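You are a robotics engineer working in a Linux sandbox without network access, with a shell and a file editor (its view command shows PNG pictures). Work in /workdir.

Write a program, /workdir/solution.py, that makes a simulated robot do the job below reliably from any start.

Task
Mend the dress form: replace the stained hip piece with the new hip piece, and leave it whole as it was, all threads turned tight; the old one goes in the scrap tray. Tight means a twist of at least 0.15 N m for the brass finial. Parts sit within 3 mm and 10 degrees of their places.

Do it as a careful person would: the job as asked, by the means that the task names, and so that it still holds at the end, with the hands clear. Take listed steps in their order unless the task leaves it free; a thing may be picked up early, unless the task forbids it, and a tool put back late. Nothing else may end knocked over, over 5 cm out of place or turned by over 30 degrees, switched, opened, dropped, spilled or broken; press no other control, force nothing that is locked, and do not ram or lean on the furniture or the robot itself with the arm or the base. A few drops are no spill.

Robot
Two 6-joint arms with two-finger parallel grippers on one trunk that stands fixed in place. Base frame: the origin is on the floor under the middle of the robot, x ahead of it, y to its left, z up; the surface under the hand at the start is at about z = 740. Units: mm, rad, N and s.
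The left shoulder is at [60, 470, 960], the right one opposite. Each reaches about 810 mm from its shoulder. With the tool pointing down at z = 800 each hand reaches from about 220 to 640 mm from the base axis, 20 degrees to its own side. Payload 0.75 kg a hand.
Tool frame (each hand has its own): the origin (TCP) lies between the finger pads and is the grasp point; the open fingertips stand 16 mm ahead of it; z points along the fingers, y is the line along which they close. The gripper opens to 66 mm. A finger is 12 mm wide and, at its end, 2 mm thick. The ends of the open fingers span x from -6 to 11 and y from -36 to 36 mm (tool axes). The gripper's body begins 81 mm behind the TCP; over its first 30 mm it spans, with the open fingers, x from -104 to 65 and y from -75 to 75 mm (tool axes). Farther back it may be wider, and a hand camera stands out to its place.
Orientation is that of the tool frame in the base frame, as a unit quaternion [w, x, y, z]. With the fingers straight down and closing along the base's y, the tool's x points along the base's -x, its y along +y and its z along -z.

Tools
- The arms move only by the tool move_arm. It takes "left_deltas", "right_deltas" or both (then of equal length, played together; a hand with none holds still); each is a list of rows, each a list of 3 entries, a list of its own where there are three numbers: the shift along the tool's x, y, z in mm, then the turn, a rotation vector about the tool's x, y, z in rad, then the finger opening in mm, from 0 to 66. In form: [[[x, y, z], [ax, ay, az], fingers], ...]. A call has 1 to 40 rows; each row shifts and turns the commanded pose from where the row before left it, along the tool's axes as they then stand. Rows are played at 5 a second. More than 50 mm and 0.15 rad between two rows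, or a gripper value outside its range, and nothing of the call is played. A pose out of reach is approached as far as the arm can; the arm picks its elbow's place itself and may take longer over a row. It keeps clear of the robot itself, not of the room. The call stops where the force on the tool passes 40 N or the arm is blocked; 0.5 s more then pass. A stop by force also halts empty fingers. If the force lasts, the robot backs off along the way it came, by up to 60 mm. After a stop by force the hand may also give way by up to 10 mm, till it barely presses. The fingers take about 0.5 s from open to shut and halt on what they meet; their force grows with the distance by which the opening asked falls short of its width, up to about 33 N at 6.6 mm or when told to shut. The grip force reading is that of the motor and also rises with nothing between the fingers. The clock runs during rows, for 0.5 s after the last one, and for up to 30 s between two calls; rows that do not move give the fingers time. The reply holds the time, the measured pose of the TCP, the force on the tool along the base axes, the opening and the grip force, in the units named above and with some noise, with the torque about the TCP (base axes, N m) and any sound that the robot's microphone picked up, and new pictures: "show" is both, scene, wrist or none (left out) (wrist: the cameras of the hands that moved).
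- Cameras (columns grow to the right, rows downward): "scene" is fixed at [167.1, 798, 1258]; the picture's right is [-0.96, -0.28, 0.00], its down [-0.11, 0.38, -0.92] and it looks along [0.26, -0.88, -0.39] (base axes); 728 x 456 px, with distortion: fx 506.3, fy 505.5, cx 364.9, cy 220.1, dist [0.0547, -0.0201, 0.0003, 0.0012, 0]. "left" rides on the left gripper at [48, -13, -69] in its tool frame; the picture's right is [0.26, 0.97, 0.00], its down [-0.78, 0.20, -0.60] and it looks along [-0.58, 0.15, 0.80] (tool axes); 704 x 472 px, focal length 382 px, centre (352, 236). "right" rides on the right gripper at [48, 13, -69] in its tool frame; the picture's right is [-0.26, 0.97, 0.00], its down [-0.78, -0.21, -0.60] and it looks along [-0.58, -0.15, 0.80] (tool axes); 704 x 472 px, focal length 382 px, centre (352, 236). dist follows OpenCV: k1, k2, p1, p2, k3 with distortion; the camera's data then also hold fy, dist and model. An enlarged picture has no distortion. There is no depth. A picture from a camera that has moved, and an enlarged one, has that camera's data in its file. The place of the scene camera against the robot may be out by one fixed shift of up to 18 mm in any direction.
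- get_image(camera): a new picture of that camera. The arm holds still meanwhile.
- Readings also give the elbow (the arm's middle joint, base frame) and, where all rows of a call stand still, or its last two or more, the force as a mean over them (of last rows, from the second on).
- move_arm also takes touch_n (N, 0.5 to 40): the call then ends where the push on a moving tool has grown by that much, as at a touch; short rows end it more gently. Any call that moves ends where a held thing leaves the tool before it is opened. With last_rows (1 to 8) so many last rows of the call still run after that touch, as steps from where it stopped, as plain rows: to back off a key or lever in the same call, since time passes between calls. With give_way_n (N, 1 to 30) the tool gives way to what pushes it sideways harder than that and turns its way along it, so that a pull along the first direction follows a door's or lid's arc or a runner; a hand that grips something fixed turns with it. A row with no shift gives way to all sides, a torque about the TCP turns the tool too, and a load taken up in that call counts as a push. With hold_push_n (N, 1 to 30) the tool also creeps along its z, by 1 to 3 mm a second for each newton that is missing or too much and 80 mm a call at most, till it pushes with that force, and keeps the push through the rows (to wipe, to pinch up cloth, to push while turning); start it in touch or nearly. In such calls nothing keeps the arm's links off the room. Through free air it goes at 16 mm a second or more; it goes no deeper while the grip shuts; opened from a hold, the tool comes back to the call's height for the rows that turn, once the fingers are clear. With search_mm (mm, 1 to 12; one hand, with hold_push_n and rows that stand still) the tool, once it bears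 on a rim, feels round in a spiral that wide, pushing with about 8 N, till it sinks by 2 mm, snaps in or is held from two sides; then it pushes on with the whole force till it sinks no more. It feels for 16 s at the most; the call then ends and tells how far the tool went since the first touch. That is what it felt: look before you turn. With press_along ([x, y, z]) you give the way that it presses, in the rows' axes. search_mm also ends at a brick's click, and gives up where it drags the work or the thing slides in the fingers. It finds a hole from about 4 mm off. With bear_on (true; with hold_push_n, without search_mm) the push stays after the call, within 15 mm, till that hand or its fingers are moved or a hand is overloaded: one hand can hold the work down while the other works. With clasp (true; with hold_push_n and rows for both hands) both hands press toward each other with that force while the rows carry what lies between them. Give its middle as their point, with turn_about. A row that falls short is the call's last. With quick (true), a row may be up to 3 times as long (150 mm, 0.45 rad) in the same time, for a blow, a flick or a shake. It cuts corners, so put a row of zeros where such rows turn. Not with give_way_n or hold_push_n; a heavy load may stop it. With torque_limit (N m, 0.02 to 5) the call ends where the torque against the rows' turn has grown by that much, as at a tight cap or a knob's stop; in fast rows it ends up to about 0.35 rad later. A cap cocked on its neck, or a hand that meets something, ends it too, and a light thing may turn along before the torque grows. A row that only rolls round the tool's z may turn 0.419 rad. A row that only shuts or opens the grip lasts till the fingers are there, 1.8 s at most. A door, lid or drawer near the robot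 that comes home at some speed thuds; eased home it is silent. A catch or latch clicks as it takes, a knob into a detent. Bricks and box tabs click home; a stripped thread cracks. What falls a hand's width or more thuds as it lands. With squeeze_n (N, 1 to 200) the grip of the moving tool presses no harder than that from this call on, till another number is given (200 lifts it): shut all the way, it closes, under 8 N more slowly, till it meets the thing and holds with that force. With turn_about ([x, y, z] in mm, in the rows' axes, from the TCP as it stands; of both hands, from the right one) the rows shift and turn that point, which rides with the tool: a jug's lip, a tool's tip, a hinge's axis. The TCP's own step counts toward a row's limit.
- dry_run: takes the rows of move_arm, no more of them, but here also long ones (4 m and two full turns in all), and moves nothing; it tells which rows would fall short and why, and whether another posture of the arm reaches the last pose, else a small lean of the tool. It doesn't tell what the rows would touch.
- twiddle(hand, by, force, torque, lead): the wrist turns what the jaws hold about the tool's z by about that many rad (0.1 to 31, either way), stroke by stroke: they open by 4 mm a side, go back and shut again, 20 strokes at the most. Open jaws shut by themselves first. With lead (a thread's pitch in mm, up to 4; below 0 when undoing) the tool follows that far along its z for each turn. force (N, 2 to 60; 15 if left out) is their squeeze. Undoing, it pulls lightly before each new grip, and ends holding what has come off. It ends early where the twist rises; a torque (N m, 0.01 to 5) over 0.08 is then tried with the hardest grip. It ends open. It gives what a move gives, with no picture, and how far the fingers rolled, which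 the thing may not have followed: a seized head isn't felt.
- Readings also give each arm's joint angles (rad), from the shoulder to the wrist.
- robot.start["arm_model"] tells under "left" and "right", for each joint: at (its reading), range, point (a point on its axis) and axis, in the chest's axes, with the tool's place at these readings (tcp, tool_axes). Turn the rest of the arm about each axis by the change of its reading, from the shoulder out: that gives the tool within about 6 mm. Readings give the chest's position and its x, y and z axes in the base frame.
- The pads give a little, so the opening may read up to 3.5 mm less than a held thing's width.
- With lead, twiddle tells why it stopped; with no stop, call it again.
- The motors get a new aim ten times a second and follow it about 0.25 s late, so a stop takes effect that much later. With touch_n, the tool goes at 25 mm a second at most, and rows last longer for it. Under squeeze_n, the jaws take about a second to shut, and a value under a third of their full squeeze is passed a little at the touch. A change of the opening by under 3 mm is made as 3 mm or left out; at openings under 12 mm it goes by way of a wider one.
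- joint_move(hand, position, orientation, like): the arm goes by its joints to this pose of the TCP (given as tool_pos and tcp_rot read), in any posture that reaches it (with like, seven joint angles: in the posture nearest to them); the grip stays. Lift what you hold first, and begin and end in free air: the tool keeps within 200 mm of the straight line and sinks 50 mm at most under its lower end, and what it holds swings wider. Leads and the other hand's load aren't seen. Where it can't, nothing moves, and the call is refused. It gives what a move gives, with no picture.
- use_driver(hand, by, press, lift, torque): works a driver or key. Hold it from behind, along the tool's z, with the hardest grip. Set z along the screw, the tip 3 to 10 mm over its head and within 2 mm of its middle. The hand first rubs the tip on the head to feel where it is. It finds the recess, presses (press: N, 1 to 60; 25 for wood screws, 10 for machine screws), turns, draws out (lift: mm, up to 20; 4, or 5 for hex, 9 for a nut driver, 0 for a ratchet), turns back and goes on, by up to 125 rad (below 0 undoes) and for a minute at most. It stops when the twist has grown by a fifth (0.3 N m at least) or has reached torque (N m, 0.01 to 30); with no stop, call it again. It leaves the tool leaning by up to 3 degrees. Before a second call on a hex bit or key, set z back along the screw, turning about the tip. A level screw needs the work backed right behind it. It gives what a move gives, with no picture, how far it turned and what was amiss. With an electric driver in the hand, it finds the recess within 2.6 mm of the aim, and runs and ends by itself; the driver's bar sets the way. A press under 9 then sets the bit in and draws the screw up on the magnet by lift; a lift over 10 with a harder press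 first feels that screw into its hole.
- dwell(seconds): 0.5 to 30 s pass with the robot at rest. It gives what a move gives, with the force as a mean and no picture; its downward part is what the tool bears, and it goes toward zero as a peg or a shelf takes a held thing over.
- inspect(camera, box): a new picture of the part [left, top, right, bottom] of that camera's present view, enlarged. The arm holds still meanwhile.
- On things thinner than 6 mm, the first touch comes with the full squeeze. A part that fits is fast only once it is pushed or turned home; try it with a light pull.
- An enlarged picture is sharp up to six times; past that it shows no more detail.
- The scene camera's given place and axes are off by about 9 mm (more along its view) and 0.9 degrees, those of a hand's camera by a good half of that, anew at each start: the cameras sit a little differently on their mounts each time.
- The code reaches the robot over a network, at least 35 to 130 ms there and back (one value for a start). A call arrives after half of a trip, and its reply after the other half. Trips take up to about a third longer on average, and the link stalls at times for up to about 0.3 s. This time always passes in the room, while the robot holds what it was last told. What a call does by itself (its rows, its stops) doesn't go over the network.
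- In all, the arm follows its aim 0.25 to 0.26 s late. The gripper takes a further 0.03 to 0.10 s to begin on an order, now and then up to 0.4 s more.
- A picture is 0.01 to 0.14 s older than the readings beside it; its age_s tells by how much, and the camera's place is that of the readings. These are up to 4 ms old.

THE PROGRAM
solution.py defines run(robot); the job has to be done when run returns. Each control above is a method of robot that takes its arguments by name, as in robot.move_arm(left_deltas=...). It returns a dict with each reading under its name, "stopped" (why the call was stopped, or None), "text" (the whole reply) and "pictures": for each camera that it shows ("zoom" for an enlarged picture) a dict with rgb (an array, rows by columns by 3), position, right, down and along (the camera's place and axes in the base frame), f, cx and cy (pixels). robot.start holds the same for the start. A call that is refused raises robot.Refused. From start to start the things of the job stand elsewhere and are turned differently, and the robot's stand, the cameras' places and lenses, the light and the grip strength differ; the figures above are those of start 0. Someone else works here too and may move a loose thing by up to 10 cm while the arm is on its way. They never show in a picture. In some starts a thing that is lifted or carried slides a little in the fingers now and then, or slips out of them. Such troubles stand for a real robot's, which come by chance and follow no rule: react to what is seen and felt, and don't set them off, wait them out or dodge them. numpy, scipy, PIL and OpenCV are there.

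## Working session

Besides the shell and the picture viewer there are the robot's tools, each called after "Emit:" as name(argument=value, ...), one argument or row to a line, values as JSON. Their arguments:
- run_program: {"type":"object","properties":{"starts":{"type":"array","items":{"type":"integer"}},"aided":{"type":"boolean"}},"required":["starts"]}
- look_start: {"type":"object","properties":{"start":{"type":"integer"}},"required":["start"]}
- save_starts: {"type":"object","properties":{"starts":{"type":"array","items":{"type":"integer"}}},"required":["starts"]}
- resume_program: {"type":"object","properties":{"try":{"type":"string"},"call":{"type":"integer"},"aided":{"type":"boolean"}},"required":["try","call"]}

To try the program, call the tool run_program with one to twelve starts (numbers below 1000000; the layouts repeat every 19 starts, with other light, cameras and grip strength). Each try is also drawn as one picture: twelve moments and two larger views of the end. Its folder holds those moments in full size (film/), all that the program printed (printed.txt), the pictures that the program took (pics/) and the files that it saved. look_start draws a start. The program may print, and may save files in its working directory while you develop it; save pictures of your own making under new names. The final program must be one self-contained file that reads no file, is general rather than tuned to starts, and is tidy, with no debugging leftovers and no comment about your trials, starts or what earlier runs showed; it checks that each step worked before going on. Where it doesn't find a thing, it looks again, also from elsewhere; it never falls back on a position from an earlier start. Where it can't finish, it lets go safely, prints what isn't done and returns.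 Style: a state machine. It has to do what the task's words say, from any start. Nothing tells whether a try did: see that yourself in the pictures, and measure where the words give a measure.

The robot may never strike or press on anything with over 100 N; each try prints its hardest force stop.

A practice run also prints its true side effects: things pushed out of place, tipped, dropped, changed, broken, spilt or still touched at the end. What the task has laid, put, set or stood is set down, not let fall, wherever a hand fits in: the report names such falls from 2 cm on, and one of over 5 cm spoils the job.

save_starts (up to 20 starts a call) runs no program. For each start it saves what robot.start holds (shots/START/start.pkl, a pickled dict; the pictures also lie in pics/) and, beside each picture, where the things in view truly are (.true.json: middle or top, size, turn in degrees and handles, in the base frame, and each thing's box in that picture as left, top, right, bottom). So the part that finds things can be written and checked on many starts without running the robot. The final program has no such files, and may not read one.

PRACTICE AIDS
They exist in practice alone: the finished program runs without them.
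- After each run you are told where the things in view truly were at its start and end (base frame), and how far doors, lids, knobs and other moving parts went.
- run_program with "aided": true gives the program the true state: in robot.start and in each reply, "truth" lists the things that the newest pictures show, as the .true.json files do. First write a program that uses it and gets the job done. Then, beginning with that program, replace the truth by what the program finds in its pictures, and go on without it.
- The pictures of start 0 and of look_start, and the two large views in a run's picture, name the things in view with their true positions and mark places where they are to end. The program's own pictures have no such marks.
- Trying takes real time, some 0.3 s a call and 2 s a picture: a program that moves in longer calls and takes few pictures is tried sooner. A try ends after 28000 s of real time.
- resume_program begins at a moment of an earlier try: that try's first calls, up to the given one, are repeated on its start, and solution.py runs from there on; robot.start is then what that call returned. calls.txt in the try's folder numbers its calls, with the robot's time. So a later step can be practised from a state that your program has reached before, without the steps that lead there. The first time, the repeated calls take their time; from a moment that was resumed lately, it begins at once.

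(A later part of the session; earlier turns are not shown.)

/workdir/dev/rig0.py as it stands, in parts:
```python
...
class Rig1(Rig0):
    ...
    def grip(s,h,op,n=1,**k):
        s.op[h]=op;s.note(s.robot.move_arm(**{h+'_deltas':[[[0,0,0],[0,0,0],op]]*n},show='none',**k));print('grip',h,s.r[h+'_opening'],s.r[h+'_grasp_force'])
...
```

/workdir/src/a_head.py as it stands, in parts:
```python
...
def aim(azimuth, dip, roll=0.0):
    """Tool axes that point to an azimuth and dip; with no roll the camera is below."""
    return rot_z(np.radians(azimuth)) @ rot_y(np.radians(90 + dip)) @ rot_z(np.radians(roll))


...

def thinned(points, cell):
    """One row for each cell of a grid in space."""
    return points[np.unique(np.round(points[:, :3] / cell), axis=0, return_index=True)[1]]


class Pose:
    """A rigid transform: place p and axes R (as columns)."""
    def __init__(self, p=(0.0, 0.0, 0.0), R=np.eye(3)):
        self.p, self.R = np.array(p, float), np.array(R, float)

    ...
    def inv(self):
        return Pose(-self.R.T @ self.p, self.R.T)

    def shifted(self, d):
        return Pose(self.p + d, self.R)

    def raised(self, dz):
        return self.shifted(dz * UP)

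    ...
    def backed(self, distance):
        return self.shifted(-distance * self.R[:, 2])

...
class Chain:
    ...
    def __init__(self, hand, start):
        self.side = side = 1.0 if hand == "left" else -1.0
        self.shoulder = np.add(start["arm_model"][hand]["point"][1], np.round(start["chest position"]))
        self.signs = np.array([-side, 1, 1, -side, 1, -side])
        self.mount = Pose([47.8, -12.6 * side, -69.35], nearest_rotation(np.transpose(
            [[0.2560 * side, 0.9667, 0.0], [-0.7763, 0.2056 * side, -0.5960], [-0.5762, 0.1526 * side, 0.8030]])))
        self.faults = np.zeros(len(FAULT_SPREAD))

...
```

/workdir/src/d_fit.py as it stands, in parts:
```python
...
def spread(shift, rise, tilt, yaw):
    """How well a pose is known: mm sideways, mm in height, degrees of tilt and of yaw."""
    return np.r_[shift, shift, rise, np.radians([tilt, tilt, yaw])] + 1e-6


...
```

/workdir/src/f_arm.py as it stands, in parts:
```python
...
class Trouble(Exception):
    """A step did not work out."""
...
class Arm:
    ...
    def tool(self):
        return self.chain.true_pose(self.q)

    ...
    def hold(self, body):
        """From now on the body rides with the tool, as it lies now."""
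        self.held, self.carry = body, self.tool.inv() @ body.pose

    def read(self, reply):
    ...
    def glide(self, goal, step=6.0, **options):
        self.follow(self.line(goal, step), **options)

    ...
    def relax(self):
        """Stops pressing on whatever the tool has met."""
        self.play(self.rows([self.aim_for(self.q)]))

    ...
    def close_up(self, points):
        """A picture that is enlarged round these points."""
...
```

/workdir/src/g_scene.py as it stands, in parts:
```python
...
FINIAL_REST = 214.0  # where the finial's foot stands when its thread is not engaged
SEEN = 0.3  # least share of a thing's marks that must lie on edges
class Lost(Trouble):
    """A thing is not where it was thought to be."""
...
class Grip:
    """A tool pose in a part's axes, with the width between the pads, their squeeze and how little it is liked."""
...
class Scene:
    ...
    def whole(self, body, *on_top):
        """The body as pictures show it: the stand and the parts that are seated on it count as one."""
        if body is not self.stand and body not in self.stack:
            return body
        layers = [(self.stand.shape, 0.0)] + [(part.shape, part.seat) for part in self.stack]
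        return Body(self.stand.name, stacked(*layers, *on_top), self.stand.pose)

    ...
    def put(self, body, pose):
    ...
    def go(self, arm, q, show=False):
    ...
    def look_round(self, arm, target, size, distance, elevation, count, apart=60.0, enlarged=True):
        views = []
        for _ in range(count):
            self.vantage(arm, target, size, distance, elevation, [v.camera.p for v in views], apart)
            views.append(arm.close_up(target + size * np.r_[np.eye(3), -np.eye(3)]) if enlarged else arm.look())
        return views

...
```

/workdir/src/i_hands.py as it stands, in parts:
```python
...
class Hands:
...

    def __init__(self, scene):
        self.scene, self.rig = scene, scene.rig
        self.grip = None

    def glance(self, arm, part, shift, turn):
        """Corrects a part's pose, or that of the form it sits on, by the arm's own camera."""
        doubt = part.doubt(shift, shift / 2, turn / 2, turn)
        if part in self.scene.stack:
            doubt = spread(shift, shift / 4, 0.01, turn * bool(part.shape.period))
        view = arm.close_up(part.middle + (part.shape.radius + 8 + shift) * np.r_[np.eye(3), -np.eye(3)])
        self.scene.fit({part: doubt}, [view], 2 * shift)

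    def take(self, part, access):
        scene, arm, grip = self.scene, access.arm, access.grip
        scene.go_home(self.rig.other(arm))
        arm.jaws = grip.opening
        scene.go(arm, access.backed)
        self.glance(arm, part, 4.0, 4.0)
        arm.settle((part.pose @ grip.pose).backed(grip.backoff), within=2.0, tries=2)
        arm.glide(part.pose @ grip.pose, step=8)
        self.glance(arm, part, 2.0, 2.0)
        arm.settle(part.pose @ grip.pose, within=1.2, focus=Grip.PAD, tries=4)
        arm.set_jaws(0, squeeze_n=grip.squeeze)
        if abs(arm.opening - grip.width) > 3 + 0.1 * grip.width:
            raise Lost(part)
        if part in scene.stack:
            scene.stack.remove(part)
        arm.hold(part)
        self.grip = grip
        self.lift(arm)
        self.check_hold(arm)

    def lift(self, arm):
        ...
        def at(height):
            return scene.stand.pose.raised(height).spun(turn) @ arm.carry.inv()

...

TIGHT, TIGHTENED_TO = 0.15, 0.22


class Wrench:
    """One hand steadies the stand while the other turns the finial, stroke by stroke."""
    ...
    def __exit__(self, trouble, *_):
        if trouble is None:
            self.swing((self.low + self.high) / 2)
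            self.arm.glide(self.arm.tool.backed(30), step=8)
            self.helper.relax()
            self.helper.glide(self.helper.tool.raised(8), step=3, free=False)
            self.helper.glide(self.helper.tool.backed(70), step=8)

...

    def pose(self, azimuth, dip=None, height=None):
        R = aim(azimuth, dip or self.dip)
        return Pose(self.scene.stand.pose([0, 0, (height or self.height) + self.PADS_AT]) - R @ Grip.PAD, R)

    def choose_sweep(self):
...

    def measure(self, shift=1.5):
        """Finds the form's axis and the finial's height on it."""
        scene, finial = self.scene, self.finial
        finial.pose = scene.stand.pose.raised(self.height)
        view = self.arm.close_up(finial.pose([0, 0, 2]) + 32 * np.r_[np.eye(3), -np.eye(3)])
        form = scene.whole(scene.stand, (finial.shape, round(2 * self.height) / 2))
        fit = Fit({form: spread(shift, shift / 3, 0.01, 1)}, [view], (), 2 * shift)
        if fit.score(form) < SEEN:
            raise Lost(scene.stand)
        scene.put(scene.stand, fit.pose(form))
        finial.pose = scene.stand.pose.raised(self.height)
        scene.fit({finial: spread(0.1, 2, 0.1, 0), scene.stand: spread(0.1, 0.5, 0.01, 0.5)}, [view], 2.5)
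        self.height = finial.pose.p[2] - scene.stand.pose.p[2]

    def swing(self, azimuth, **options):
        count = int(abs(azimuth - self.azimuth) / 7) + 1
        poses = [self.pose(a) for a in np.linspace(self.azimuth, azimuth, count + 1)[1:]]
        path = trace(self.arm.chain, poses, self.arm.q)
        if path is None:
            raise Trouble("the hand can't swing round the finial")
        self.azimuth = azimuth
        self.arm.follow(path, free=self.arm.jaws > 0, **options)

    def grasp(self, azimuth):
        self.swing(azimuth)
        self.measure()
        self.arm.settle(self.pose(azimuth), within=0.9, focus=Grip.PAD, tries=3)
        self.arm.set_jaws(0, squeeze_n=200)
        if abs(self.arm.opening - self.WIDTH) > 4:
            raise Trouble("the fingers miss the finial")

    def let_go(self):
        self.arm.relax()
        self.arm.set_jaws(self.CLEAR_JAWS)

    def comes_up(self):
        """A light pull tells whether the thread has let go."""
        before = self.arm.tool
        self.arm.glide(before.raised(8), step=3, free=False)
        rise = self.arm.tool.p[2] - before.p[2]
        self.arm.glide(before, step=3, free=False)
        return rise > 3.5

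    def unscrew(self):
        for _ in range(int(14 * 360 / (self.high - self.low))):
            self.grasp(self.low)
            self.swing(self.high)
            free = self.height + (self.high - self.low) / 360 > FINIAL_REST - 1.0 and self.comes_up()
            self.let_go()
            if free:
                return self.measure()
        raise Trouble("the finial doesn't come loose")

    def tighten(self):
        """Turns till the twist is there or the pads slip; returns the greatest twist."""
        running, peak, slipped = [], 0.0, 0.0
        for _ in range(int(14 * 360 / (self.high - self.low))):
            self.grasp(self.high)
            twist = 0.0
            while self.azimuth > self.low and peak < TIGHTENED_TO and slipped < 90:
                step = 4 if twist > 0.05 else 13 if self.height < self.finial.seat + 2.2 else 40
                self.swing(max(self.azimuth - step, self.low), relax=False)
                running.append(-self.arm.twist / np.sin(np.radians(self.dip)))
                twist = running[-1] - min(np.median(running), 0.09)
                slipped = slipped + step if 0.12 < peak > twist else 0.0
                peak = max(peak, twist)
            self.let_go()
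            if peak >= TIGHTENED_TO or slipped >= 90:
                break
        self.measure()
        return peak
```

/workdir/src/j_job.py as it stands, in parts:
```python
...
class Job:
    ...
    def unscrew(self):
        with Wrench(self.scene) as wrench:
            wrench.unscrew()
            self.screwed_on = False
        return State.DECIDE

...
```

```bash
cd /workdir && cat dev/dbg.py dev/lib.py dev/r.py dev/t_plan.py dev/dv.py; cat solution.py; cat mont.py
```

```text
"development logging: wraps the program's classes"
import sys; sys.path.insert(0,'/workdir/dev')
import lib, pickle, time, os
from lib import *
LOG=open('log.txt','w',buffering=1)
G=dict(rig=None,T={},n=0,calls=0)
def log(*a): print(f"{G['rig'].reply['time_s'] if G['rig'] else 0:6.1f}",*a,file=LOG)
lib.log=log
def wrapm(cls,name,fn):
    old=getattr(cls,name)
    setattr(cls,name,lambda s,*a,**k: fn(old,s,*a,**k))
def _init(old,s,robot):
    class W:
        def __getattr__(w,k):
            f=getattr(robot,k)
            if not callable(f) or k=='Refused': return f
            def g(*a,**kw): G['calls']+=1;return f(*a,**kw)
            return g
    old(s,W());G['rig']=s
wrapm(Rig,'__init__',_init)
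def _note(old,s,r):
    old(s,r)
    for t in r.get('truth',[]): G['T'][t['name']]=t
    if r['stopped']: log('STOP',r['stopped'])
wrapm(Rig,'note',_note)
def d6(a,b): d=a.to(b);return np.r_[d[:3],np.degrees(d[3:])].round(1)
def ps(p): return f"{p.p.round(1)} yaw{np.degrees(p.yaw()):.0f} tilt{p.tilt():.1f}"
def draw(v,bodies,others=(),size=520):
    S=[Sighting(b,v,[o for o in list(bodies)+list(others) if o is not b],1.0) for b in bodies]
    im=v.rgb[...,::-1].copy();im=(255*(im/255.)**0.8).astype(np.uint8)
    for b,s in zip(bodies,S):
        votes=s.pull(b.pose,v.camera,0.2)[4]
        for u,k in zip(s.uv,votes): cv2.circle(im,tuple((u*16).astype(int)),20,(0,255,0) if k>0.4 else (0,0,255),-1,cv2.LINE_AA,4)
    return im
os.makedirs('f',exist_ok=True)
def _fit(old,s,spreads,views,others=(),reach=6.0,**k):
    old(s,spreads,views,others,reach,**k);G['n']+=1
    log(f"  fit#{G['n']}",len(views),' | '.join(f"{b.name} s{s.score(b):.2f} n{int(s._count[i].sum())} d{d6(b.pose,s.pose(b))} sd{s.doubt(b)[:3].round(1)}" for i,b in enumerate(s.bodies)))
    if len(views)<=4:
        B=[b.at(s.pose(b)) for b in s.bodies]
        cv2.imwrite(f"f/{G['n']:03d}.jpg",np.hstack([draw(v.nudged(d),B,others) for v,d in zip(views,s.state[len(B):])]),[1,80])
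        if G.get('keep'):
            W=[copy.copy(v) for v in views]
            for w in W: w._tones={};w.hands=[Body(h.name,None,h.pose) for h in w.hands];w.rgb=cv2.imencode('.jpg',w.rgb,[1,97])[1]
            pickle.dump(dict(views=W,bodies=[(b.name,b.pose,s.pose(b),spreads[b],b.shape.height) for b in s.bodies],others=[(b.name,b.pose) for b in others],T=dict(G['T'])),open(f"f/{G['n']:03d}.pkl",'wb'))
wrapm(Fit,'__init__',_fit)
def _go(old,s,arm,q,**k):
    t=time.time();old(s,arm,q,**k);log('  go',arm.hand,q.round(2),'err',((arm.q-q)*1e3).round(0),f'{time.time()-t:.0f}s')
wrapm(Scene,'go',_go)
def _solve(old,s):
    n=old(s);log('calib',n,len(s.points),[round(s.doubt(c,c.postures([Pose([450,60*c.side,970],aim(-45*c.side,70))])[0][1]).item(),1) for c in s.chains]);return n
wrapm(Calibration,'solve',_solve)
def _settle(old,s,goal,*a,**k):
    c=G['calls'];b=d6(s.tool,goal);m=old(s,goal,*a,**k);log('  settle',s.hand,b,'->',d6(s.tool,goal),f"miss {m:.1f} n{G['calls']-c}");return m
wrapm(Arm,'settle',_settle)
def _glide(old,s,goal,*a,**k):
    old(s,goal,*a,**k);log('  glide',s.hand,goal.p.round(0),'left',d6(s.tool,goal),'F',s.rig.reply[s.hand+'_force'])
wrapm(Arm,'glide',_glide)
def _jaws(old,s,o,**k):
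    old(s,o,**k);log('  jaws',s.hand,o,k,s.opening)
wrapm(Arm,'set_jaws',_jaws)
def truth(): return '; '.join(f"{k[:14]} {t['centre']} {t['yaw']} {t['tilt']}" for k,t in G['T'].items() if 'centre' in t and 'leaf' not in k)
def dump(sc,name,J=None):
    pickle.dump(dict(screwed=J and J.screwed_on,grip=J and J.hands.grip,missing=J and [b.name for b in J.missing],poses={b.name:b.pose for b in sc.bodies},floor=sc.floor,stack=[b.name for b in sc.stack],T=G['T'],calls=G['calls'],
        arms=[dict(faults=a.chain.faults,q=a.q,command=a.command,friction=a.friction,doubt=a.doubt,jaws=a.jaws,held=a.held and a.held.name,carry=a.carry) for a in sc.rig.arms],
        start={k:v if k!='pictures' else {h:dict(p,rgb=np.zeros(p['rgb'].shape[:2]+(0,),np.uint8)) for h,p in v.items()} for k,v in sc.rig.robot.start.items()}),open(name,'wb'))

def _state(name):
    def w(old,s):
        G['job']=s;log(f"== {name} call {G['calls']}",s.part.name if s.part and name in('take','put') else '');log('   T',truth())
        if name in('decide','recover') and s.explored: dump(s.scene,f"s{G['calls']}.pkl",s)
        try: return old(s)
        except Exception as e: log('!!',repr(e));raise
    wrapm(Job,name,w)
for n in 'explore decide unscrew take put tighten inspect recover'.split(): _state(n)
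def _way(old,s,*a):
    t=time.time();w=old(s,*a);log(f'  way {w.arm.hand} dip{w.grip.dip} az{heading((w.place@w.grip.pose).R@[-1,0,1]):.0f} cost{w.cost:.0f}',ps(w.place),f'{time.time()-t:.0f}s');return w
wrapm(Reach,'way_to_take',_way);wrapm(Reach,'way_to_put',_way)
def _meas(old,s,*a):
    old(s,*a);log(f'  height {s.height:.2f} stand',ps(s.scene.stand.pose),[(G['T'].get(k,{}).get('centre'),G['T'].get(k,{}).get('yaw')) for k in('dress form stand','brass finial')])
wrapm(Wrench,'measure',_meas)
def _swing(old,s,az,**k):
    old(s,az,**k)
    if s.arm.jaws==0: log(f'  swing {az:.0f} twist {s.arm.twist:.2f} open {s.arm.opening} off',d6(s.arm.tool,s.pose(az)))
wrapm(Wrench,'swing',_swing)
def resume(robot,path):
    D=pickle.load(open(path,'rb'))
    class W:
        def __getattr__(s,k): return getattr(robot,k)
    w=W();w.start=D['start']
    J=Job(w);sc=J.scene;by={b.name:b for b in sc.bodies}
    for b in sc.bodies: b.pose=D['poses'][b.name]
    sc.floor=D['floor'];sc.stack=[by[n] for n in D['stack']];G['T']=D['T'];G['calls']=D['calls']
    for a,d in zip(J.rig.arms,D['arms']):
        a.chain.faults=d['faults'];a.q=d['q'];a.command=d['command'];a.friction=d['friction'];a.doubt=d['doubt'];a.jaws=d['jaws'];a.held=d['held'] and by[d['held']];a.carry=d['carry']
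    J.explored=True;J.screwed_on=D['screwed'];J.hands.grip=D['grip'];J.missing=[by[n] for n in D['missing']]
    J.rig.note(J.rig.robot.dwell(seconds=0.5))
    return J
import glob,os
import numpy as np
np.set_printoptions(precision=2,suppress=True,linewidth=180)
__name__="lib"
for _f in sorted(glob.glob('/workdir/src/*.py')):
    exec(compile(open(_f).read(),_f,'exec'),globals())
import sys,os
os.environ['OMP_NUM_THREADS']=os.environ['OPENBLAS_NUM_THREADS']='1'
sys.path.insert(0,'/workdir/dev')
import importlib
from multiprocessing import Pool
m=importlib.import_module(sys.argv[1])
import lib; sys.modules['lib']=lib
S=[int(a) for a in sys.argv[2:]] or range(19)
def f(s):
    try: return m.one(s)
    except Exception:
        import traceback; return f'{s} '+traceback.format_exc()[-700:]
if __name__=='__main__':
    with Pool(2) as p:
        for r in p.imap(f,S): print(r,flush=True)
"plans the whole job offline on true poses"
from dv import *
class Rob:
    Refused=ValueError
    def __init__(s,k): s.start=pickle.load(open(f'/workdir/shots/{k}/start.pkl','rb'))
def mk(s):
    D=pickle.load(open(f'/workdir/dev/cal_{s}.pkl','rb'));T=D['truth']
    J=Job(Rob(s));sc=J.scene
    for a,v in zip(J.rig.arms,D['views']): a.chain.faults=v.chain.faults;a.q=mirrored(a,HOME)
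    def P(n): t=T[n];return Pose(t['centre'][:2]+[t['foot_top_z'][0]],rot_z(np.radians(t['yaw'])))
    sc.put(sc.stand,P('dress form stand'));sc.tray.pose=P('scrap tray');sc.board.pose=P('spare part board')
    fn=f'/workdir/dev/found_{s}.pkl'
    if not os.path.exists(fn):
        for v in D['views']: v._tones={}
        sc.find(sc.leaflet,D['views']);sc.find(sc.new,D['views'],sc.board.pose.p,135);pickle.dump((sc.leaflet.pose,sc.new.pose),open(fn,'wb'))
    sc.leaflet.pose,sc.new.pose=pickle.load(open(fn,'rb'))
    return J
def one(s):
    J=mk(s);sc=J.scene;o=f'{s}';t0=time.time()
    w=Wrench(sc);sc.stack.remove(sc.finial);w.choose_sweep();o+=f' turn {w.arm.hand[0]} dip{w.dip} {w.high-w.low:.0f}'
    J.screwed_on=False
    for k in range(11):
        st=J.decide()
        if st is not State.TAKE: break
        t=time.time();part=J.part;a=Reach(sc,part).way_to_take()
        if part in sc.stack: sc.stack.remove(part)
        g1=a.cost
        a.arm.q=a.q;a.arm.hold(part);a.arm.q=a.lifted
        b=Reach(sc,part).way_to_put(a.arm,a.grip);a.arm.held=None;part.pose=b.place;a.arm.q=mirrored(a.arm,HOME)
        g2=b.cost
        if sc.on_post(b.place) and part is not sc.finial: sc.stack.append(part)
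        dip=np.degrees(np.arcsin(-a.grip.pose.R[2,2]))
        o+=f" |{part.name[:3]} {a.arm.hand[0]}{dip:.0f} {g1:.0f}>{g2:.0f} {'P' if sc.on_post(b.place) else 'T' if sc.in_tray(part) else np.int32(b.place.p[:2])}"+(f' {time.time()-t:.0f}s' if time.time()-t>4 else '')
    return o+f' {st.name} {time.time()-t0:.0f}s'
"offline helpers"
import sys; sys.path.insert(0,'/workdir/dev');sys.path.insert(0,'/workdir')
from lib import *
import pickle,glob,time
from mont import mont
def ld(r,chains=None):
    D=pickle.load(open(glob.glob(f'/workdir/runs/{r}_*/log.pkl')[0],'rb'));V=D['views']
    for v in V:
        v._tones={}
        if isinstance(getattr(v,'other',None),Pose): v.other=None
        if chains: v.chain=chains['left' if v.chain.side>0 else 'right']
        v.update()
    return V
def draw(v,bodies,others=(),z=2,crop=True,cam=None,size=700):
    w=v if cam is None else cam
    S=[Sighting(b,w,[o for o in list(bodies)+list(others) if o is not b],1.0) for b in bodies]
    uv=np.concatenate([s.uv for s in S])
    lo,hi=np.zeros(2),v.size.astype(float)
    if crop and len(uv):
        c=(uv.min(0)+uv.max(0))/2;h=(uv.max(0)-uv.min(0)).max()/2*1.12+8;lo,hi=c-h,c+h
    z=size/(hi-lo).max()
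    M=np.array([[-z,0,z*hi[0]],[0,-z,z*hi[1]]])
    im=cv2.warpAffine(v.rgb[...,::-1].copy(),M,tuple(np.int32((hi-lo)*z+0.01)),flags=cv2.INTER_CUBIC)
    im=(255*(im/255.)**0.8).astype(np.uint8)
    for b,s in zip(bodies,S):
        votes=s.pull(b.pose,w.camera,0.2)[4]
        for u,k in zip(s.uv,votes):
            p=(M@np.r_[u,1]*16).astype(int);cv2.circle(im,tuple(p),24,(0,255,0) if k>0.4 else (0,0,255),-1,cv2.LINE_AA,4)
    return im
def show(ims,cols,scale=1.0,labels=None,out='/workdir/v/a.jpg'): cv2.imwrite(out,mont(ims,cols,scale,labels))
def tpose(v,name):
    t=[t for t in v.truth if name in t['name']][0];c=t['centre'];return Pose([c[0],c[1],t['foot_top_z'][0]],rot_z(np.radians(t['yaw'])))
import sys; sys.path.insert(0,'/workdir/dev')
from dbg import *
def run(robot):
    G['keep']=True
    Job.PATIENCE=1
    try: Job(robot).run()
    finally: log(truth())
import sys, cv2, numpy as np
def mont(ims, cols, scale=1.0, labels=None):
    ims=[cv2.resize(i,None,fx=scale,fy=scale,interpolation=cv2.INTER_AREA if scale<1 else cv2.INTER_CUBIC) for i in ims]
    h=max(i.shape[0] for i in ims); w=max(i.shape[1] for i in ims)
    rows=(len(ims)+cols-1)//cols
    o=np.zeros((rows*h,cols*w,3),np.uint8)
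    for k,i in enumerate(ims):
        o[k//cols*h:k//cols*h+i.shape[0],k%cols*w:k%cols*w+i.shape[1]]=i
        if labels: cv2.putText(o,str(labels[k]),(k%cols*w+4,k//cols*h+18),0,0.6,(0,255,255),2)
    return o
if __name__=='__main__':
    out,cols,scale=sys.argv[1],int(sys.argv[2]),float(sys.argv[3])
    fs=sys.argv[4:]
    cv2.imwrite(out,mont([cv2.imread(f) for f in fs],cols,scale,['/'.join([f.split('/')[-3] if f.count('/')>1 else '',f.split('/')[-1][:-4]]) for f in fs]))
```

```bash
cd /workdir && ls runs/025_start4 runs/025_start17 runs/025_start4/f; sed -n '/== unscrew/,$p' runs/025_start4/log.txt | cut -c1-220 | tail -30; echo; sed -n '/== unscrew/,$p' runs/025_start17/log.txt | cut -c1-200 | tail -32
```

```text
runs/025_start17:
calls.txt
f
film
film.png
log.txt
pics
printed.txt
s28.pkl
solution.py

runs/025_start4:
calls.txt
f
film
film.png
log.txt
pics
printed.txt
s28.pkl
solution.py

runs/025_start4/f:
013.jpg
013.pkl
014.jpg
014.pkl
015.jpg
015.pkl
 145.2 == unscrew call 28 
 145.2    T dress form sta [379.0, 38.0, 851.0] -90.0 0; new hip piece [372.0, 314.0, 783.0] -94.0 0; bust piece [377.0, 38.0, 894.0] -90.0 0; oak neck ring [379.0, 38.0, 943.0] -90.0 0; brass finial [379.0, 38.0, 964.0]
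 158.4   go right [ 0.9   0.52  2.17 -0.6  -0.62  0.28] err [-2. -4.  5.  1.  1. -2.] 7s
 158.4   fit#13 1 stand s0.54 n630 d[-0.3  1.4  0.8  0.  -0.  -0.1] sd[0.7 0.7 0.6]
 161.5   glide right [369.  -4. 786.] left [-0.9  0.5  0.1 -0.  -0.1  0.4] F [-0.5, -0.7, 0.4]
 161.5   settle right [-0.9  0.5  0.1 -0.  -0.1  0.4] -> [-0.9  0.5  0.1 -0.  -0.1  0.4] miss 1.0 n0
 163.2   glide right [369.  -4. 776.] left [-0.2 -1.3 -2.8 -0.5  0.4 -0.5] F [-1.2, -2.0, 3.9]
 170.1   go left [-0.89  0.53  1.01 -0.06  1.49 -0.03] err [ -3. -10.  12.   0.  -2.  -5.] 7s
 170.1   fit#14 1 stand s0.61 n220 d[-0.3 -1.8 -0.9  0.   0.  -0.1] sd[0.7 0.7 0.7]
 170.1   fit#15 1 finial s0.29 n70 d[-0.   0.  -1.5  0.   0.   0. ] sd[0.1 0.1 0.5] | stand s0.63 n124 d[ 0. -0. -0.  0.  0.  0.] sd[0.1 0.1 0.4]
 170.1 !! Lost('the finial is not where it was')
 170.1 dress form sta [379.0, 38.0, 851.0] -90.0 0; new hip piece [372.0, 314.0, 783.0] -94.0 0; bust piece [377.0, 38.0, 894.0] -90.0 0; oak neck ring [379.0, 38.0, 943.0] -90.0 0; brass finial [379.0, 38.0, 964.0] -90.

 393.0   jaws right 38.0 {} 38.0
 398.3   fit#42 1 stand s0.51 n245 d[-0.2  0.   0.1  0.   0.  -0.3] sd[0.6 0.6 0.4]
 398.3   fit#43 1 finial s0.60 n127 d[-0.1 -0.   0.4 -0.  -0.   0. ] sd[0.1 0.1 0.4] | stand s0.61 n120 d[ 0.1  0.  -0.1 -0.   0.   0.4] sd[0.1 0.1 0.4]
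 398.3   height 213.07 stand [460.5 -61.6 740.1] yaw-101 tilt0.1 [([454.0, -54.0, 851.0], -99.0), ([454.0, -54.0, 969.0], -79.0)]
 401.1   settle right [ 0.   1.3  3.   0.4 -0.2  0.1] -> [-0.6 -0.4  0.2 -0.2  0.1  0. ] miss 0.8 n2
 402.1   jaws right 0 {'squeeze_n': 200} 24.0
 407.4   swing 116 twist -0.01 open 24.0 off [ 0.5 -0.4 -0.1 -0.   0.   0. ]
 409.0   glide right [461. -62. 988.] left [-0.2 -0.4  7.8  0.7 -0.6 -0.2] F [2.2, 1.2, 0.2]
 410.3   glide right [461. -62. 980.] left [-0.2 -0.1 -0.2  0.3 -0.2  0. ] F [-2.6, -3.3, 0.8]
 412.0   jaws right 38.0 {} 38.0
 417.3   fit#44 1 stand s0.51 n244 d[-0.1 -0.   0.   0.   0.  -0.2] sd[0.6 0.6 0.4]
 417.3   fit#45 1 finial s0.60 n125 d[-0.1 -0.   0.3 -0.  -0.   0. ] sd[0.1 0.1 0.4] | stand s0.61 n123 d[ 0.1  0.  -0.1 -0.   0.   0.2] sd[0.1 0.1 0.4]
 417.3   height 213.41 stand [460.5 -61.6 740. ] yaw-100 tilt0.1 [([454.0, -54.0, 851.0], -99.0), ([454.0, -54.0, 969.0], 62.0)]
 421.3   settle right [ 1.2  0.8  1.4  0.1 -0.4 -0.2] -> [ 0.7  0.1 -2.5 -0.4 -0.1  0.2] miss 2.6 n3
 422.4   jaws right 0 {'squeeze_n': 200} 24.2
 427.6   swing 116 twist -0.01 open 24.0 off [-0.   0.4 -2.9  0.1  0.3 -0.1]
 429.3   glide right [461. -63. 991.] left [ 0.2 -0.1  7.8  0.5 -0.4 -0.3] F [0.2, 1.8, -4.2]
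 430.5   glide right [461. -63. 983.] left [ 0.3  0.1 -0.2  0.1  0.1 -0.1] F [-4.8, -3.1, -3.1]
 432.4   jaws right 38.0 {} 38.0
 437.7   fit#46 1 stand s0.52 n256 d[ 0.   0.1  0.   0.   0.  -0.1] sd[0.6 0.6 0.4]
 437.7   fit#47 1 finial s0.60 n129 d[-0.1 -0.   0.4 -0.   0.  -0. ] sd[0.1 0.1 0.4] | stand s0.60 n123 d[ 0.1  0.  -0.1  0.   0.   0.1] sd[0.1 0.1 0.4]
 437.7   height 213.87 stand [460.6 -61.5 739.9] yaw-100 tilt0.1 [([454.0, -54.0, 851.0], -99.0), ([454.0, -54.0, 970.0], -159.0)]
 439.2   settle right [ 0.5  0.6  3.   0.3 -0.1 -0.1] -> [ 0.5  0.1 -0.3 -0.  -0.   0.1] miss 0.6 n1
 440.3   jaws right 0 {'squeeze_n': 200} 24.0
 445.5   swing 116 twist 0.01 open 24.0 off [-0.2  0.2 -0.8  0.2  0.  -0. ]
 447.1   glide right [461. -63. 989.] left [-1.5 -0.8  1.   0.   0.1 -0. ] F [2.7, 2.9, 0.5]
 448.8   glide right [461. -63. 981.] left [-1.  -1.  -6.8 -0.5  0.7 -0.3] F [-0.6, -1.7, 2.1]
 450.7   jaws right 38.0 {} 38.0
 450.7   fit#48 1 stand s0.33 n237 d[-0.2  0.   0.1 -0.  -0.   0.3] sd[0.6 0.7 0.4]
 450.7   fit#49 1 finial s0.09 n110 d[-0. -0.  1.  0.  0.  0.] sd[0.1 0.1 0.5] | stand s0.56 n126 d[ 0.  0. -0. -0.  0.  0.] sd[0.1 0.1 0.4]
 450.7 !! Lost('the finial is not where it was')
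 450.7 dress form sta [454.0, -54.0, 851.0] -99.0 0; new hip piece [513.0, 203.0, 783.0] -14.0 0; bust piece [452.0, -53.0, 894.0] -99.0 0; oak neck ring [454.0, -53.0, 943.0] -99.0 0; brass finial [4
```

```bash
cd /workdir && python3 mont.py v/a.jpg 2 1.0 runs/025_start4/f/014.jpg runs/025_start4/f/015.jpg runs/025_start17/f/047.jpg runs/025_start17/f/049.jpg
```

```text
(no output)
```

View /workdir/v/a.jpg

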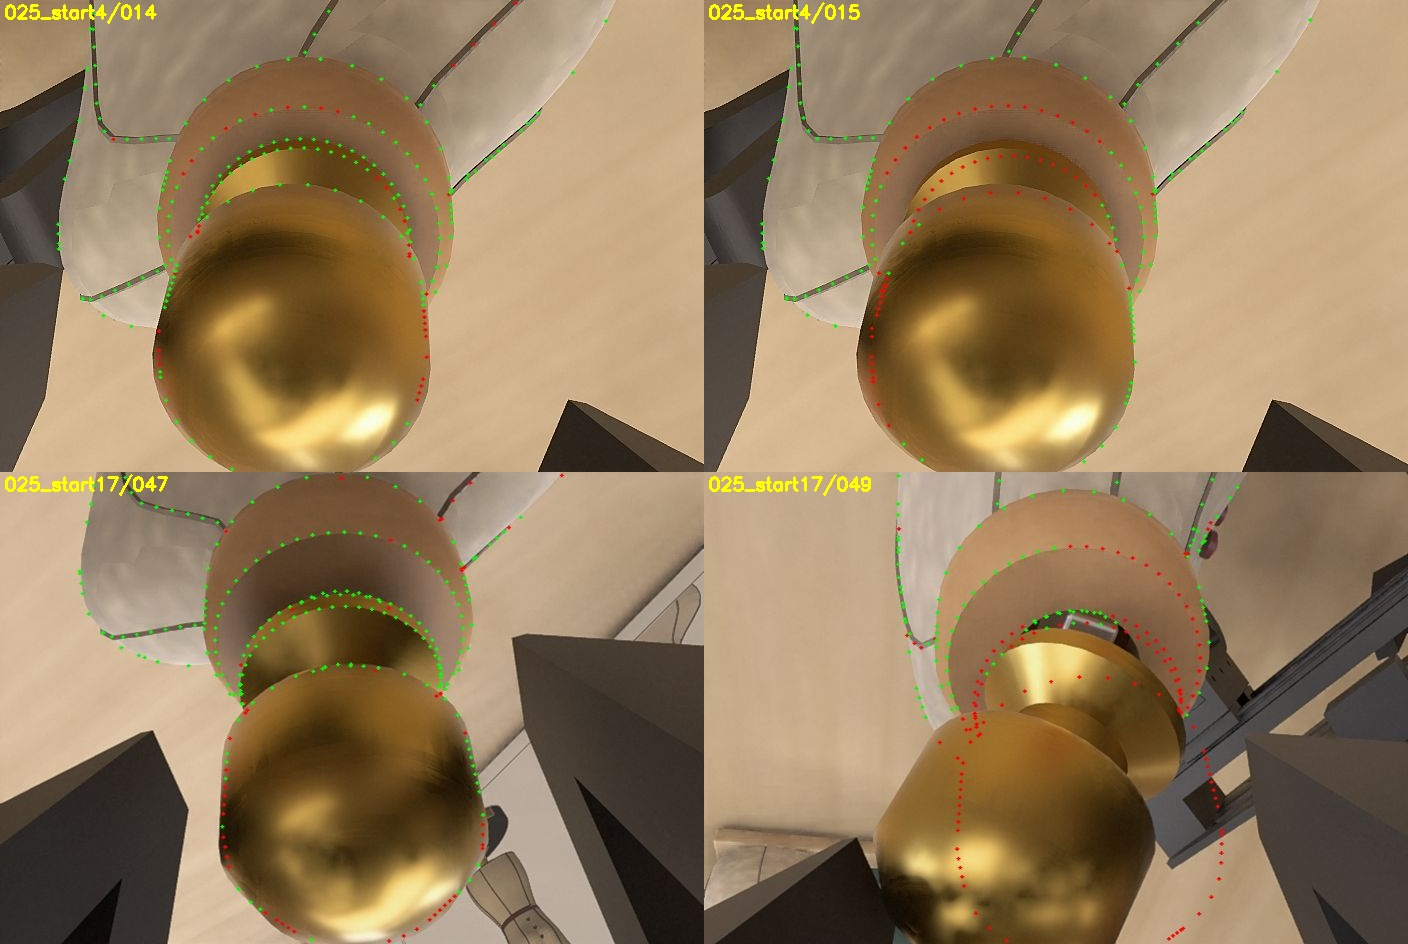

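```bash
cd /workdir && cp -r src snap/src_3 && python3 - <<'EOF'
import re
p='src/i_hands.py';s=open(p).read()
old=s[s.index("    def measure(self, shift=1.5):"):s.index("    def swing(self, azimuth")]
new='''    def measure(self, shift=1.5):
        """Finds the form's axis and the finial's height on it."""
        scene, finial = self.scene, self.finial
        view = self.arm.close_up(cube(scene.stand.pose([0, 0, self.height + 2]), 32))
        form = scene.whole(scene.stand, (finial.shape, round(2 * self.height) / 2))
        fit = Fit({form: spread(shift, shift / 3, 0.01, 1)}, [view], (), 2 * shift)
        if fit.score(form) < SEEN:
            raise Lost(scene.stand)
        scene.put(scene.stand, fit.pose(form))
        form, found = scene.whole(scene.stand), []
        for off in np.arange(-1, 1.1, 0.5) * max(shift / 2, 1):
            guess = finial.at(form.pose.raised(self.height + off))
            fit = Fit({guess: spread(0.15, 0.4, 0.3, 0), form: spread(0.1, 0.4, 0.01, 0.5)}, [view], (), 0.9)
            found.append((fit.score(guess), fit.pose(guess).p[2] - fit.pose(form).p[2]))
        score, height = max(found)
        if score > SEEN:
            self.height = height
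        finial.pose = form.pose.raised(self.height)

'''
s=s.replace(old,new)
old=s[s.index("    def comes_up(self):"):s.index("    def tighten(self):")]
new='''    def comes_up(self):
        """A light pull tells whether the thread has let go."""
        before = self.arm.tool
        self.arm.glide(before.raised(8), step=3, free=False)
        if self.arm.tool.p[2] > before.p[2] + 3.5:
            return True
        self.arm.glide(before, step=3, free=False)
        return False

    def unscrew(self):
        """Turns the finial till it is free, and lifts it off."""
        sweep = (self.high - self.low) / 360
        for _ in range(int(14 / sweep)):
            self.grasp(self.low)
            self.swing(self.high)
            self.height += sweep * PITCH
            carry = self.arm.tool.inv() @ self.scene.stand.pose.raised(self.height)
            if self.height > FINIAL_REST - 1.0 and self.comes_up():
                self.finial.pose = self.arm.tool @ carry
                return self.hands.carry_off(self.arm, self.finial, self.grip(self.azimuth, self.dip))
            self.let_go()
        raise Trouble("the finial doesn't come loose")

'''
s=s.replace(old,new)
s=s.replace('''    def __init__(self, scene):
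        self.scene, self.finial = scene, scene.finial
        self.arm = scene.nearer''','''    def __init__(self, hands):
        self.hands, self.scene, self.finial = hands, hands.scene, hands.scene.finial
        scene = self.scene
        self.arm = scene.nearer''')
s=s.replace('''        if trouble is None:
            self.swing((self.low + self.high) / 2)
            self.arm.glide(self.arm.tool.backed(30), step=8)
            self.helper.relax()
''','''        if trouble is None:
            if not self.arm.held:
                self.swing((self.low + self.high) / 2)
                self.arm.glide(self.arm.tool.backed(30), step=8)
            self.helper.relax()
''')
s=s.replace('''    def pose(self, azimuth, dip=None, height=None):
        R = aim(azimuth, dip or self.dip)
        return Pose(self.scene.stand.pose([0, 0, (height or self.height) + self.PADS_AT]) - R @ Grip.PAD, R)
''','''    def grip(self, azimuth, dip):
        return Grip(self.PADS_AT, azimuth, dip, self.WIDTH, HARDEST, 0)

    def pose(self, azimuth, dip=None, height=None):
        return self.grip(azimuth, dip or self.dip).pose.shifted(self.scene.stand.pose([0, 0, height or self.height]))
''')
s=s.replace("squeeze_n=200","squeeze_n=HARDEST")
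s=s.replace("TIGHT, TIGHTENED_TO = 0.15, 0.22","TIGHT, TIGHTENED_TO = 0.15, 0.22\nPITCH, HARDEST = 1.0, 200")
s=s.replace('''            raise Lost(part)
        if part in scene.stack:
            scene.stack.remove(part)
        arm.hold(part)
''','''            raise Lost(part)
        self.carry_off(arm, part, grip)

    def carry_off(self, arm, part, grip):
        if part in self.scene.stack:
            self.scene.stack.remove(part)
        arm.hold(part)
''')
s=s.replace("view = arm.close_up(part.middle + (part.shape.radius + 8 + shift) * np.r_[np.eye(3), -np.eye(3)])","view = arm.close_up(cube(part.middle, part.shape.radius + 8 + shift))")
s=s.replace('''                self.swing(max(self.azimuth - step, self.low), relax=False)
''','''                step = min(step, self.azimuth - self.low)
                self.swing(self.azimuth - step, relax=False)
                self.height = max(self.height - step / 360 * PITCH, self.finial.seat)
''')
s=s.replace("while self.azimuth > self.low and","while self.azimuth > self.low + 1 and")
open(p,'w').write(s)
p='src/a_head.py';s=open(p).read()
s=s.replace('''def thinned(points, cell):''','''def cube(middle, half):
    """The middles of a cube's faces."""
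    return middle + half * np.r_[np.eye(3), -np.eye(3)]


def thinned(points, cell):''')
open(p,'w').write(s)
p='src/g_scene.py';s=open(p).read()
s=s.replace("arm.close_up(target + size * np.r_[np.eye(3), -np.eye(3)])","arm.close_up(cube(target, size))")
open(p,'w').write(s)
p='src/j_job.py';s=open(p).read()
s=s.replace("Wrench(self.scene)","Wrench(self.hands)")
s=s.replace('''            wrench.unscrew()
            self.screwed_on = False
''','''            wrench.unscrew()
        self.screwed_on = False
''')
open(p,'w').write(s)
p='dev/t_plan.py';s=open(p).read()
s=s.replace("Wrench(sc)","Wrench(J.hands)")
open(p,'w').write(s)
EOF
```

```text
(no output)
```

Emit:
run_program(
  starts=[4,17,0,7],
  aided=true,
)

```text
start 4: the program ran to its end; ended at 390 s after 133 calls; force stops 0; side effects: form stand is still touched; form finial is still touched; picture: runs/026_start4/film.png
truly, at the start (base frame, mm): dress form stand middle [379.0, 38.0, 851.0], turned -90.0 degrees; new hip piece middle [372.0, 314.0, 783.0], turned -94.0 degrees; bust piece middle [377.0, 38.0, 894.0], turned -90.0 degrees; oak neck ring middle [379.0, 38.0, 943.0], turned -90.0 degrees; brass finial middle [379.0, 38.0, 964.0], turned -90.0 degrees; stained hip piece middle [379.0, 38.0, 819.0], turned -90.0 degrees; form scrap top [418.0, -364.0, 744.0], turned -109.0 degrees; spare part board middle [392.0, 321.0, 746.0], turned -97.0 degrees
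truly, at the end (base frame, mm): dress form stand middle [381.0, 40.0, 851.0], turned -89.0 degrees; new hip piece middle [372.0, 314.0, 783.0], turned -94.0 degrees; bust piece middle [379.0, 39.0, 894.0], turned -89.0 degrees; oak neck ring middle [381.0, 40.0, 943.0], turned -89.0 degrees; brass finial middle [380.0, 40.0, 981.0], turned -68.0 degrees; stained hip piece middle [381.0, 40.0, 819.0], turned -89.0 degrees; form scrap top [418.0, -364.0, 744.0], turned -109.0 degrees; spare part board middle [392.0, 321.0, 746.0], turned -97.0 degrees; scrap tray middle [418.0, -364.0, 757.0], turned -109.0 degrees; dress form leaflet middle [736.0, -61.0, 873.0], turned -94.0 degrees
UNSCREW: the left arm can't follow its line
Not done.

start 17: the program ran to its end; ended at 471 s after 184 calls; force stops 0; side effects: form stand is still touched; form finial is still touched; picture: runs/026_start17/film.png
truly, at the start (base frame, mm): dress form stand middle [453.0, -52.0, 851.0], turned -98.0 degrees; new hip piece middle [513.0, 203.0, 783.0], turned -14.0 degrees; bust piece middle [451.0, -52.0, 894.0], turned -98.0 degrees; oak neck ring middle [453.0, -52.0, 943.0], turned -98.0 degrees; brass finial middle [453.0, -52.0, 964.0], turned -98.0 degrees; stained hip piece middle [453.0, -52.0, 819.0], turned -98.0 degrees; form scrap top [398.0, -360.0, 744.0], turned -76.0 degrees; scrap tray middle [398.0, -360.0, 757.0], turned -76.0 degrees; spare part board middle [467.0, 247.0, 746.0], turned -88.0 degrees
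truly, at the end (base frame, mm): dress form stand middle [454.0, -54.0, 851.0], turned -99.0 degrees; new hip piece middle [513.0, 203.0, 783.0], turned -14.0 degrees; bust piece middle [452.0, -54.0, 894.0], turned -99.0 degrees; oak neck ring middle [454.0, -54.0, 943.0], turned -99.0 degrees; brass finial middle [455.0, -53.0, 974.0], turned -16.0 degrees; stained hip piece middle [454.0, -54.0, 819.0], turned -99.0 degrees; form scrap top [398.0, -360.0, 744.0], turned -76.0 degrees; spare part board middle [467.0, 247.0, 746.0], turned -88.0 degrees; scrap tray middle [398.0, -360.0, 757.0], turned -76.0 degrees; dress form leaflet middle [793.0, -151.0, 873.0], turned -69.0 degrees
UNSCREW: the right arm can't follow its line
Not done.

start 0: the program ran to its end; ended at 402 s after 149 calls; force stops 0; side effects: form stand is still touched; form finial is still touched; picture: runs/026_start0/film.png
truly, at the start (base frame, mm): dress form stand middle [465.0, 86.0, 851.0], turned -110.0 degrees; new hip piece middle [253.0, 279.0, 783.0], turned -70.0 degrees; bust piece middle [463.0, 86.0, 894.0], turned -110.0 degrees; oak neck ring middle [465.0, 86.0, 943.0], turned -110.0 degrees; brass finial middle [465.0, 86.0, 964.0], turned -110.0 degrees; stained hip piece middle [465.0, 86.0, 819.0], turned -110.0 degrees; form scrap top [357.0, -320.0, 744.0], turned -91.0 degrees; spare part board middle [293.0, 277.0, 746.0], turned -68.0 degrees; scrap tray middle [357.0, -320.0, 757.0], turned -91.0 degrees
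truly, at the end (base frame, mm): dress form stand middle [466.0, 86.0, 851.0], turned -112.0 degrees; new hip piece middle [253.0, 279.0, 783.0], turned -70.0 degrees; bust piece middle [464.0, 87.0, 894.0], turned -112.0 degrees; oak neck ring middle [466.0, 86.0, 943.0], turned -112.0 degrees; brass finial middle [465.0, 87.0, 980.0], turned -41.0 degrees; stained hip piece middle [466.0, 86.0, 819.0], turned -112.0 degrees; form scrap top [357.0, -320.0, 744.0], turned -91.0 degrees; dress form leaflet middle [669.0, 122.0, 873.0], turned -92.0 degrees; spare part board middle [293.0, 277.0, 746.0], turned -68.0 degrees; scrap tray middle [357.0, -320.0, 757.0], turned -91.0 degrees
UNSCREW: the left arm can't follow its line
Not done.

start 7: the program ran to its end; ended at 844 s after 343 calls; force stops 0; side effects: none; picture: runs/026_start7/film.png
truly, at the start (base frame, mm): dress form stand middle [406.0, -79.0, 851.0], turned -112.0 degrees; new hip piece middle [370.0, 302.0, 776.0], turned 155.0 degrees; bust piece middle [404.0, -79.0, 894.0], turned -112.0 degrees; oak neck ring middle [406.0, -79.0, 943.0], turned -112.0 degrees; brass finial middle [406.0, -79.0, 964.0], turned -112.0 degrees; stained hip piece middle [406.0, -79.0, 819.0], turned -112.0 degrees; form scrap top [372.0, -385.0, 744.0], turned -70.0 degrees; spare part board middle [333.0, 205.0, 746.0], turned -107.0 degrees; scrap tray middle [372.0, -385.0, 757.0], turned -70.0 degrees
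truly, at the end (base frame, mm): dress form stand middle [406.0, -80.0, 851.0], turned -111.0 degrees; new hip piece middle [406.0, -81.0, 819.0], turned 67.0 degrees; bust piece middle [630.0, 397.0, 784.0], turned -64.0 degrees; oak neck ring middle [248.0, -150.0, 745.0], turned -94.0 degrees; brass finial middle [250.0, -2.0, 756.0], turned -92.0 degrees; stained hip piece middle [390.0, -365.0, 775.0], turned 125.0 degrees; spare part board middle [333.0, 205.0, 746.0], turned -107.0 degrees; scrap tray middle [372.0, -385.0, 757.0], turned -70.0 degrees
TAKE: the bust piece is not where it was
Not done.
```

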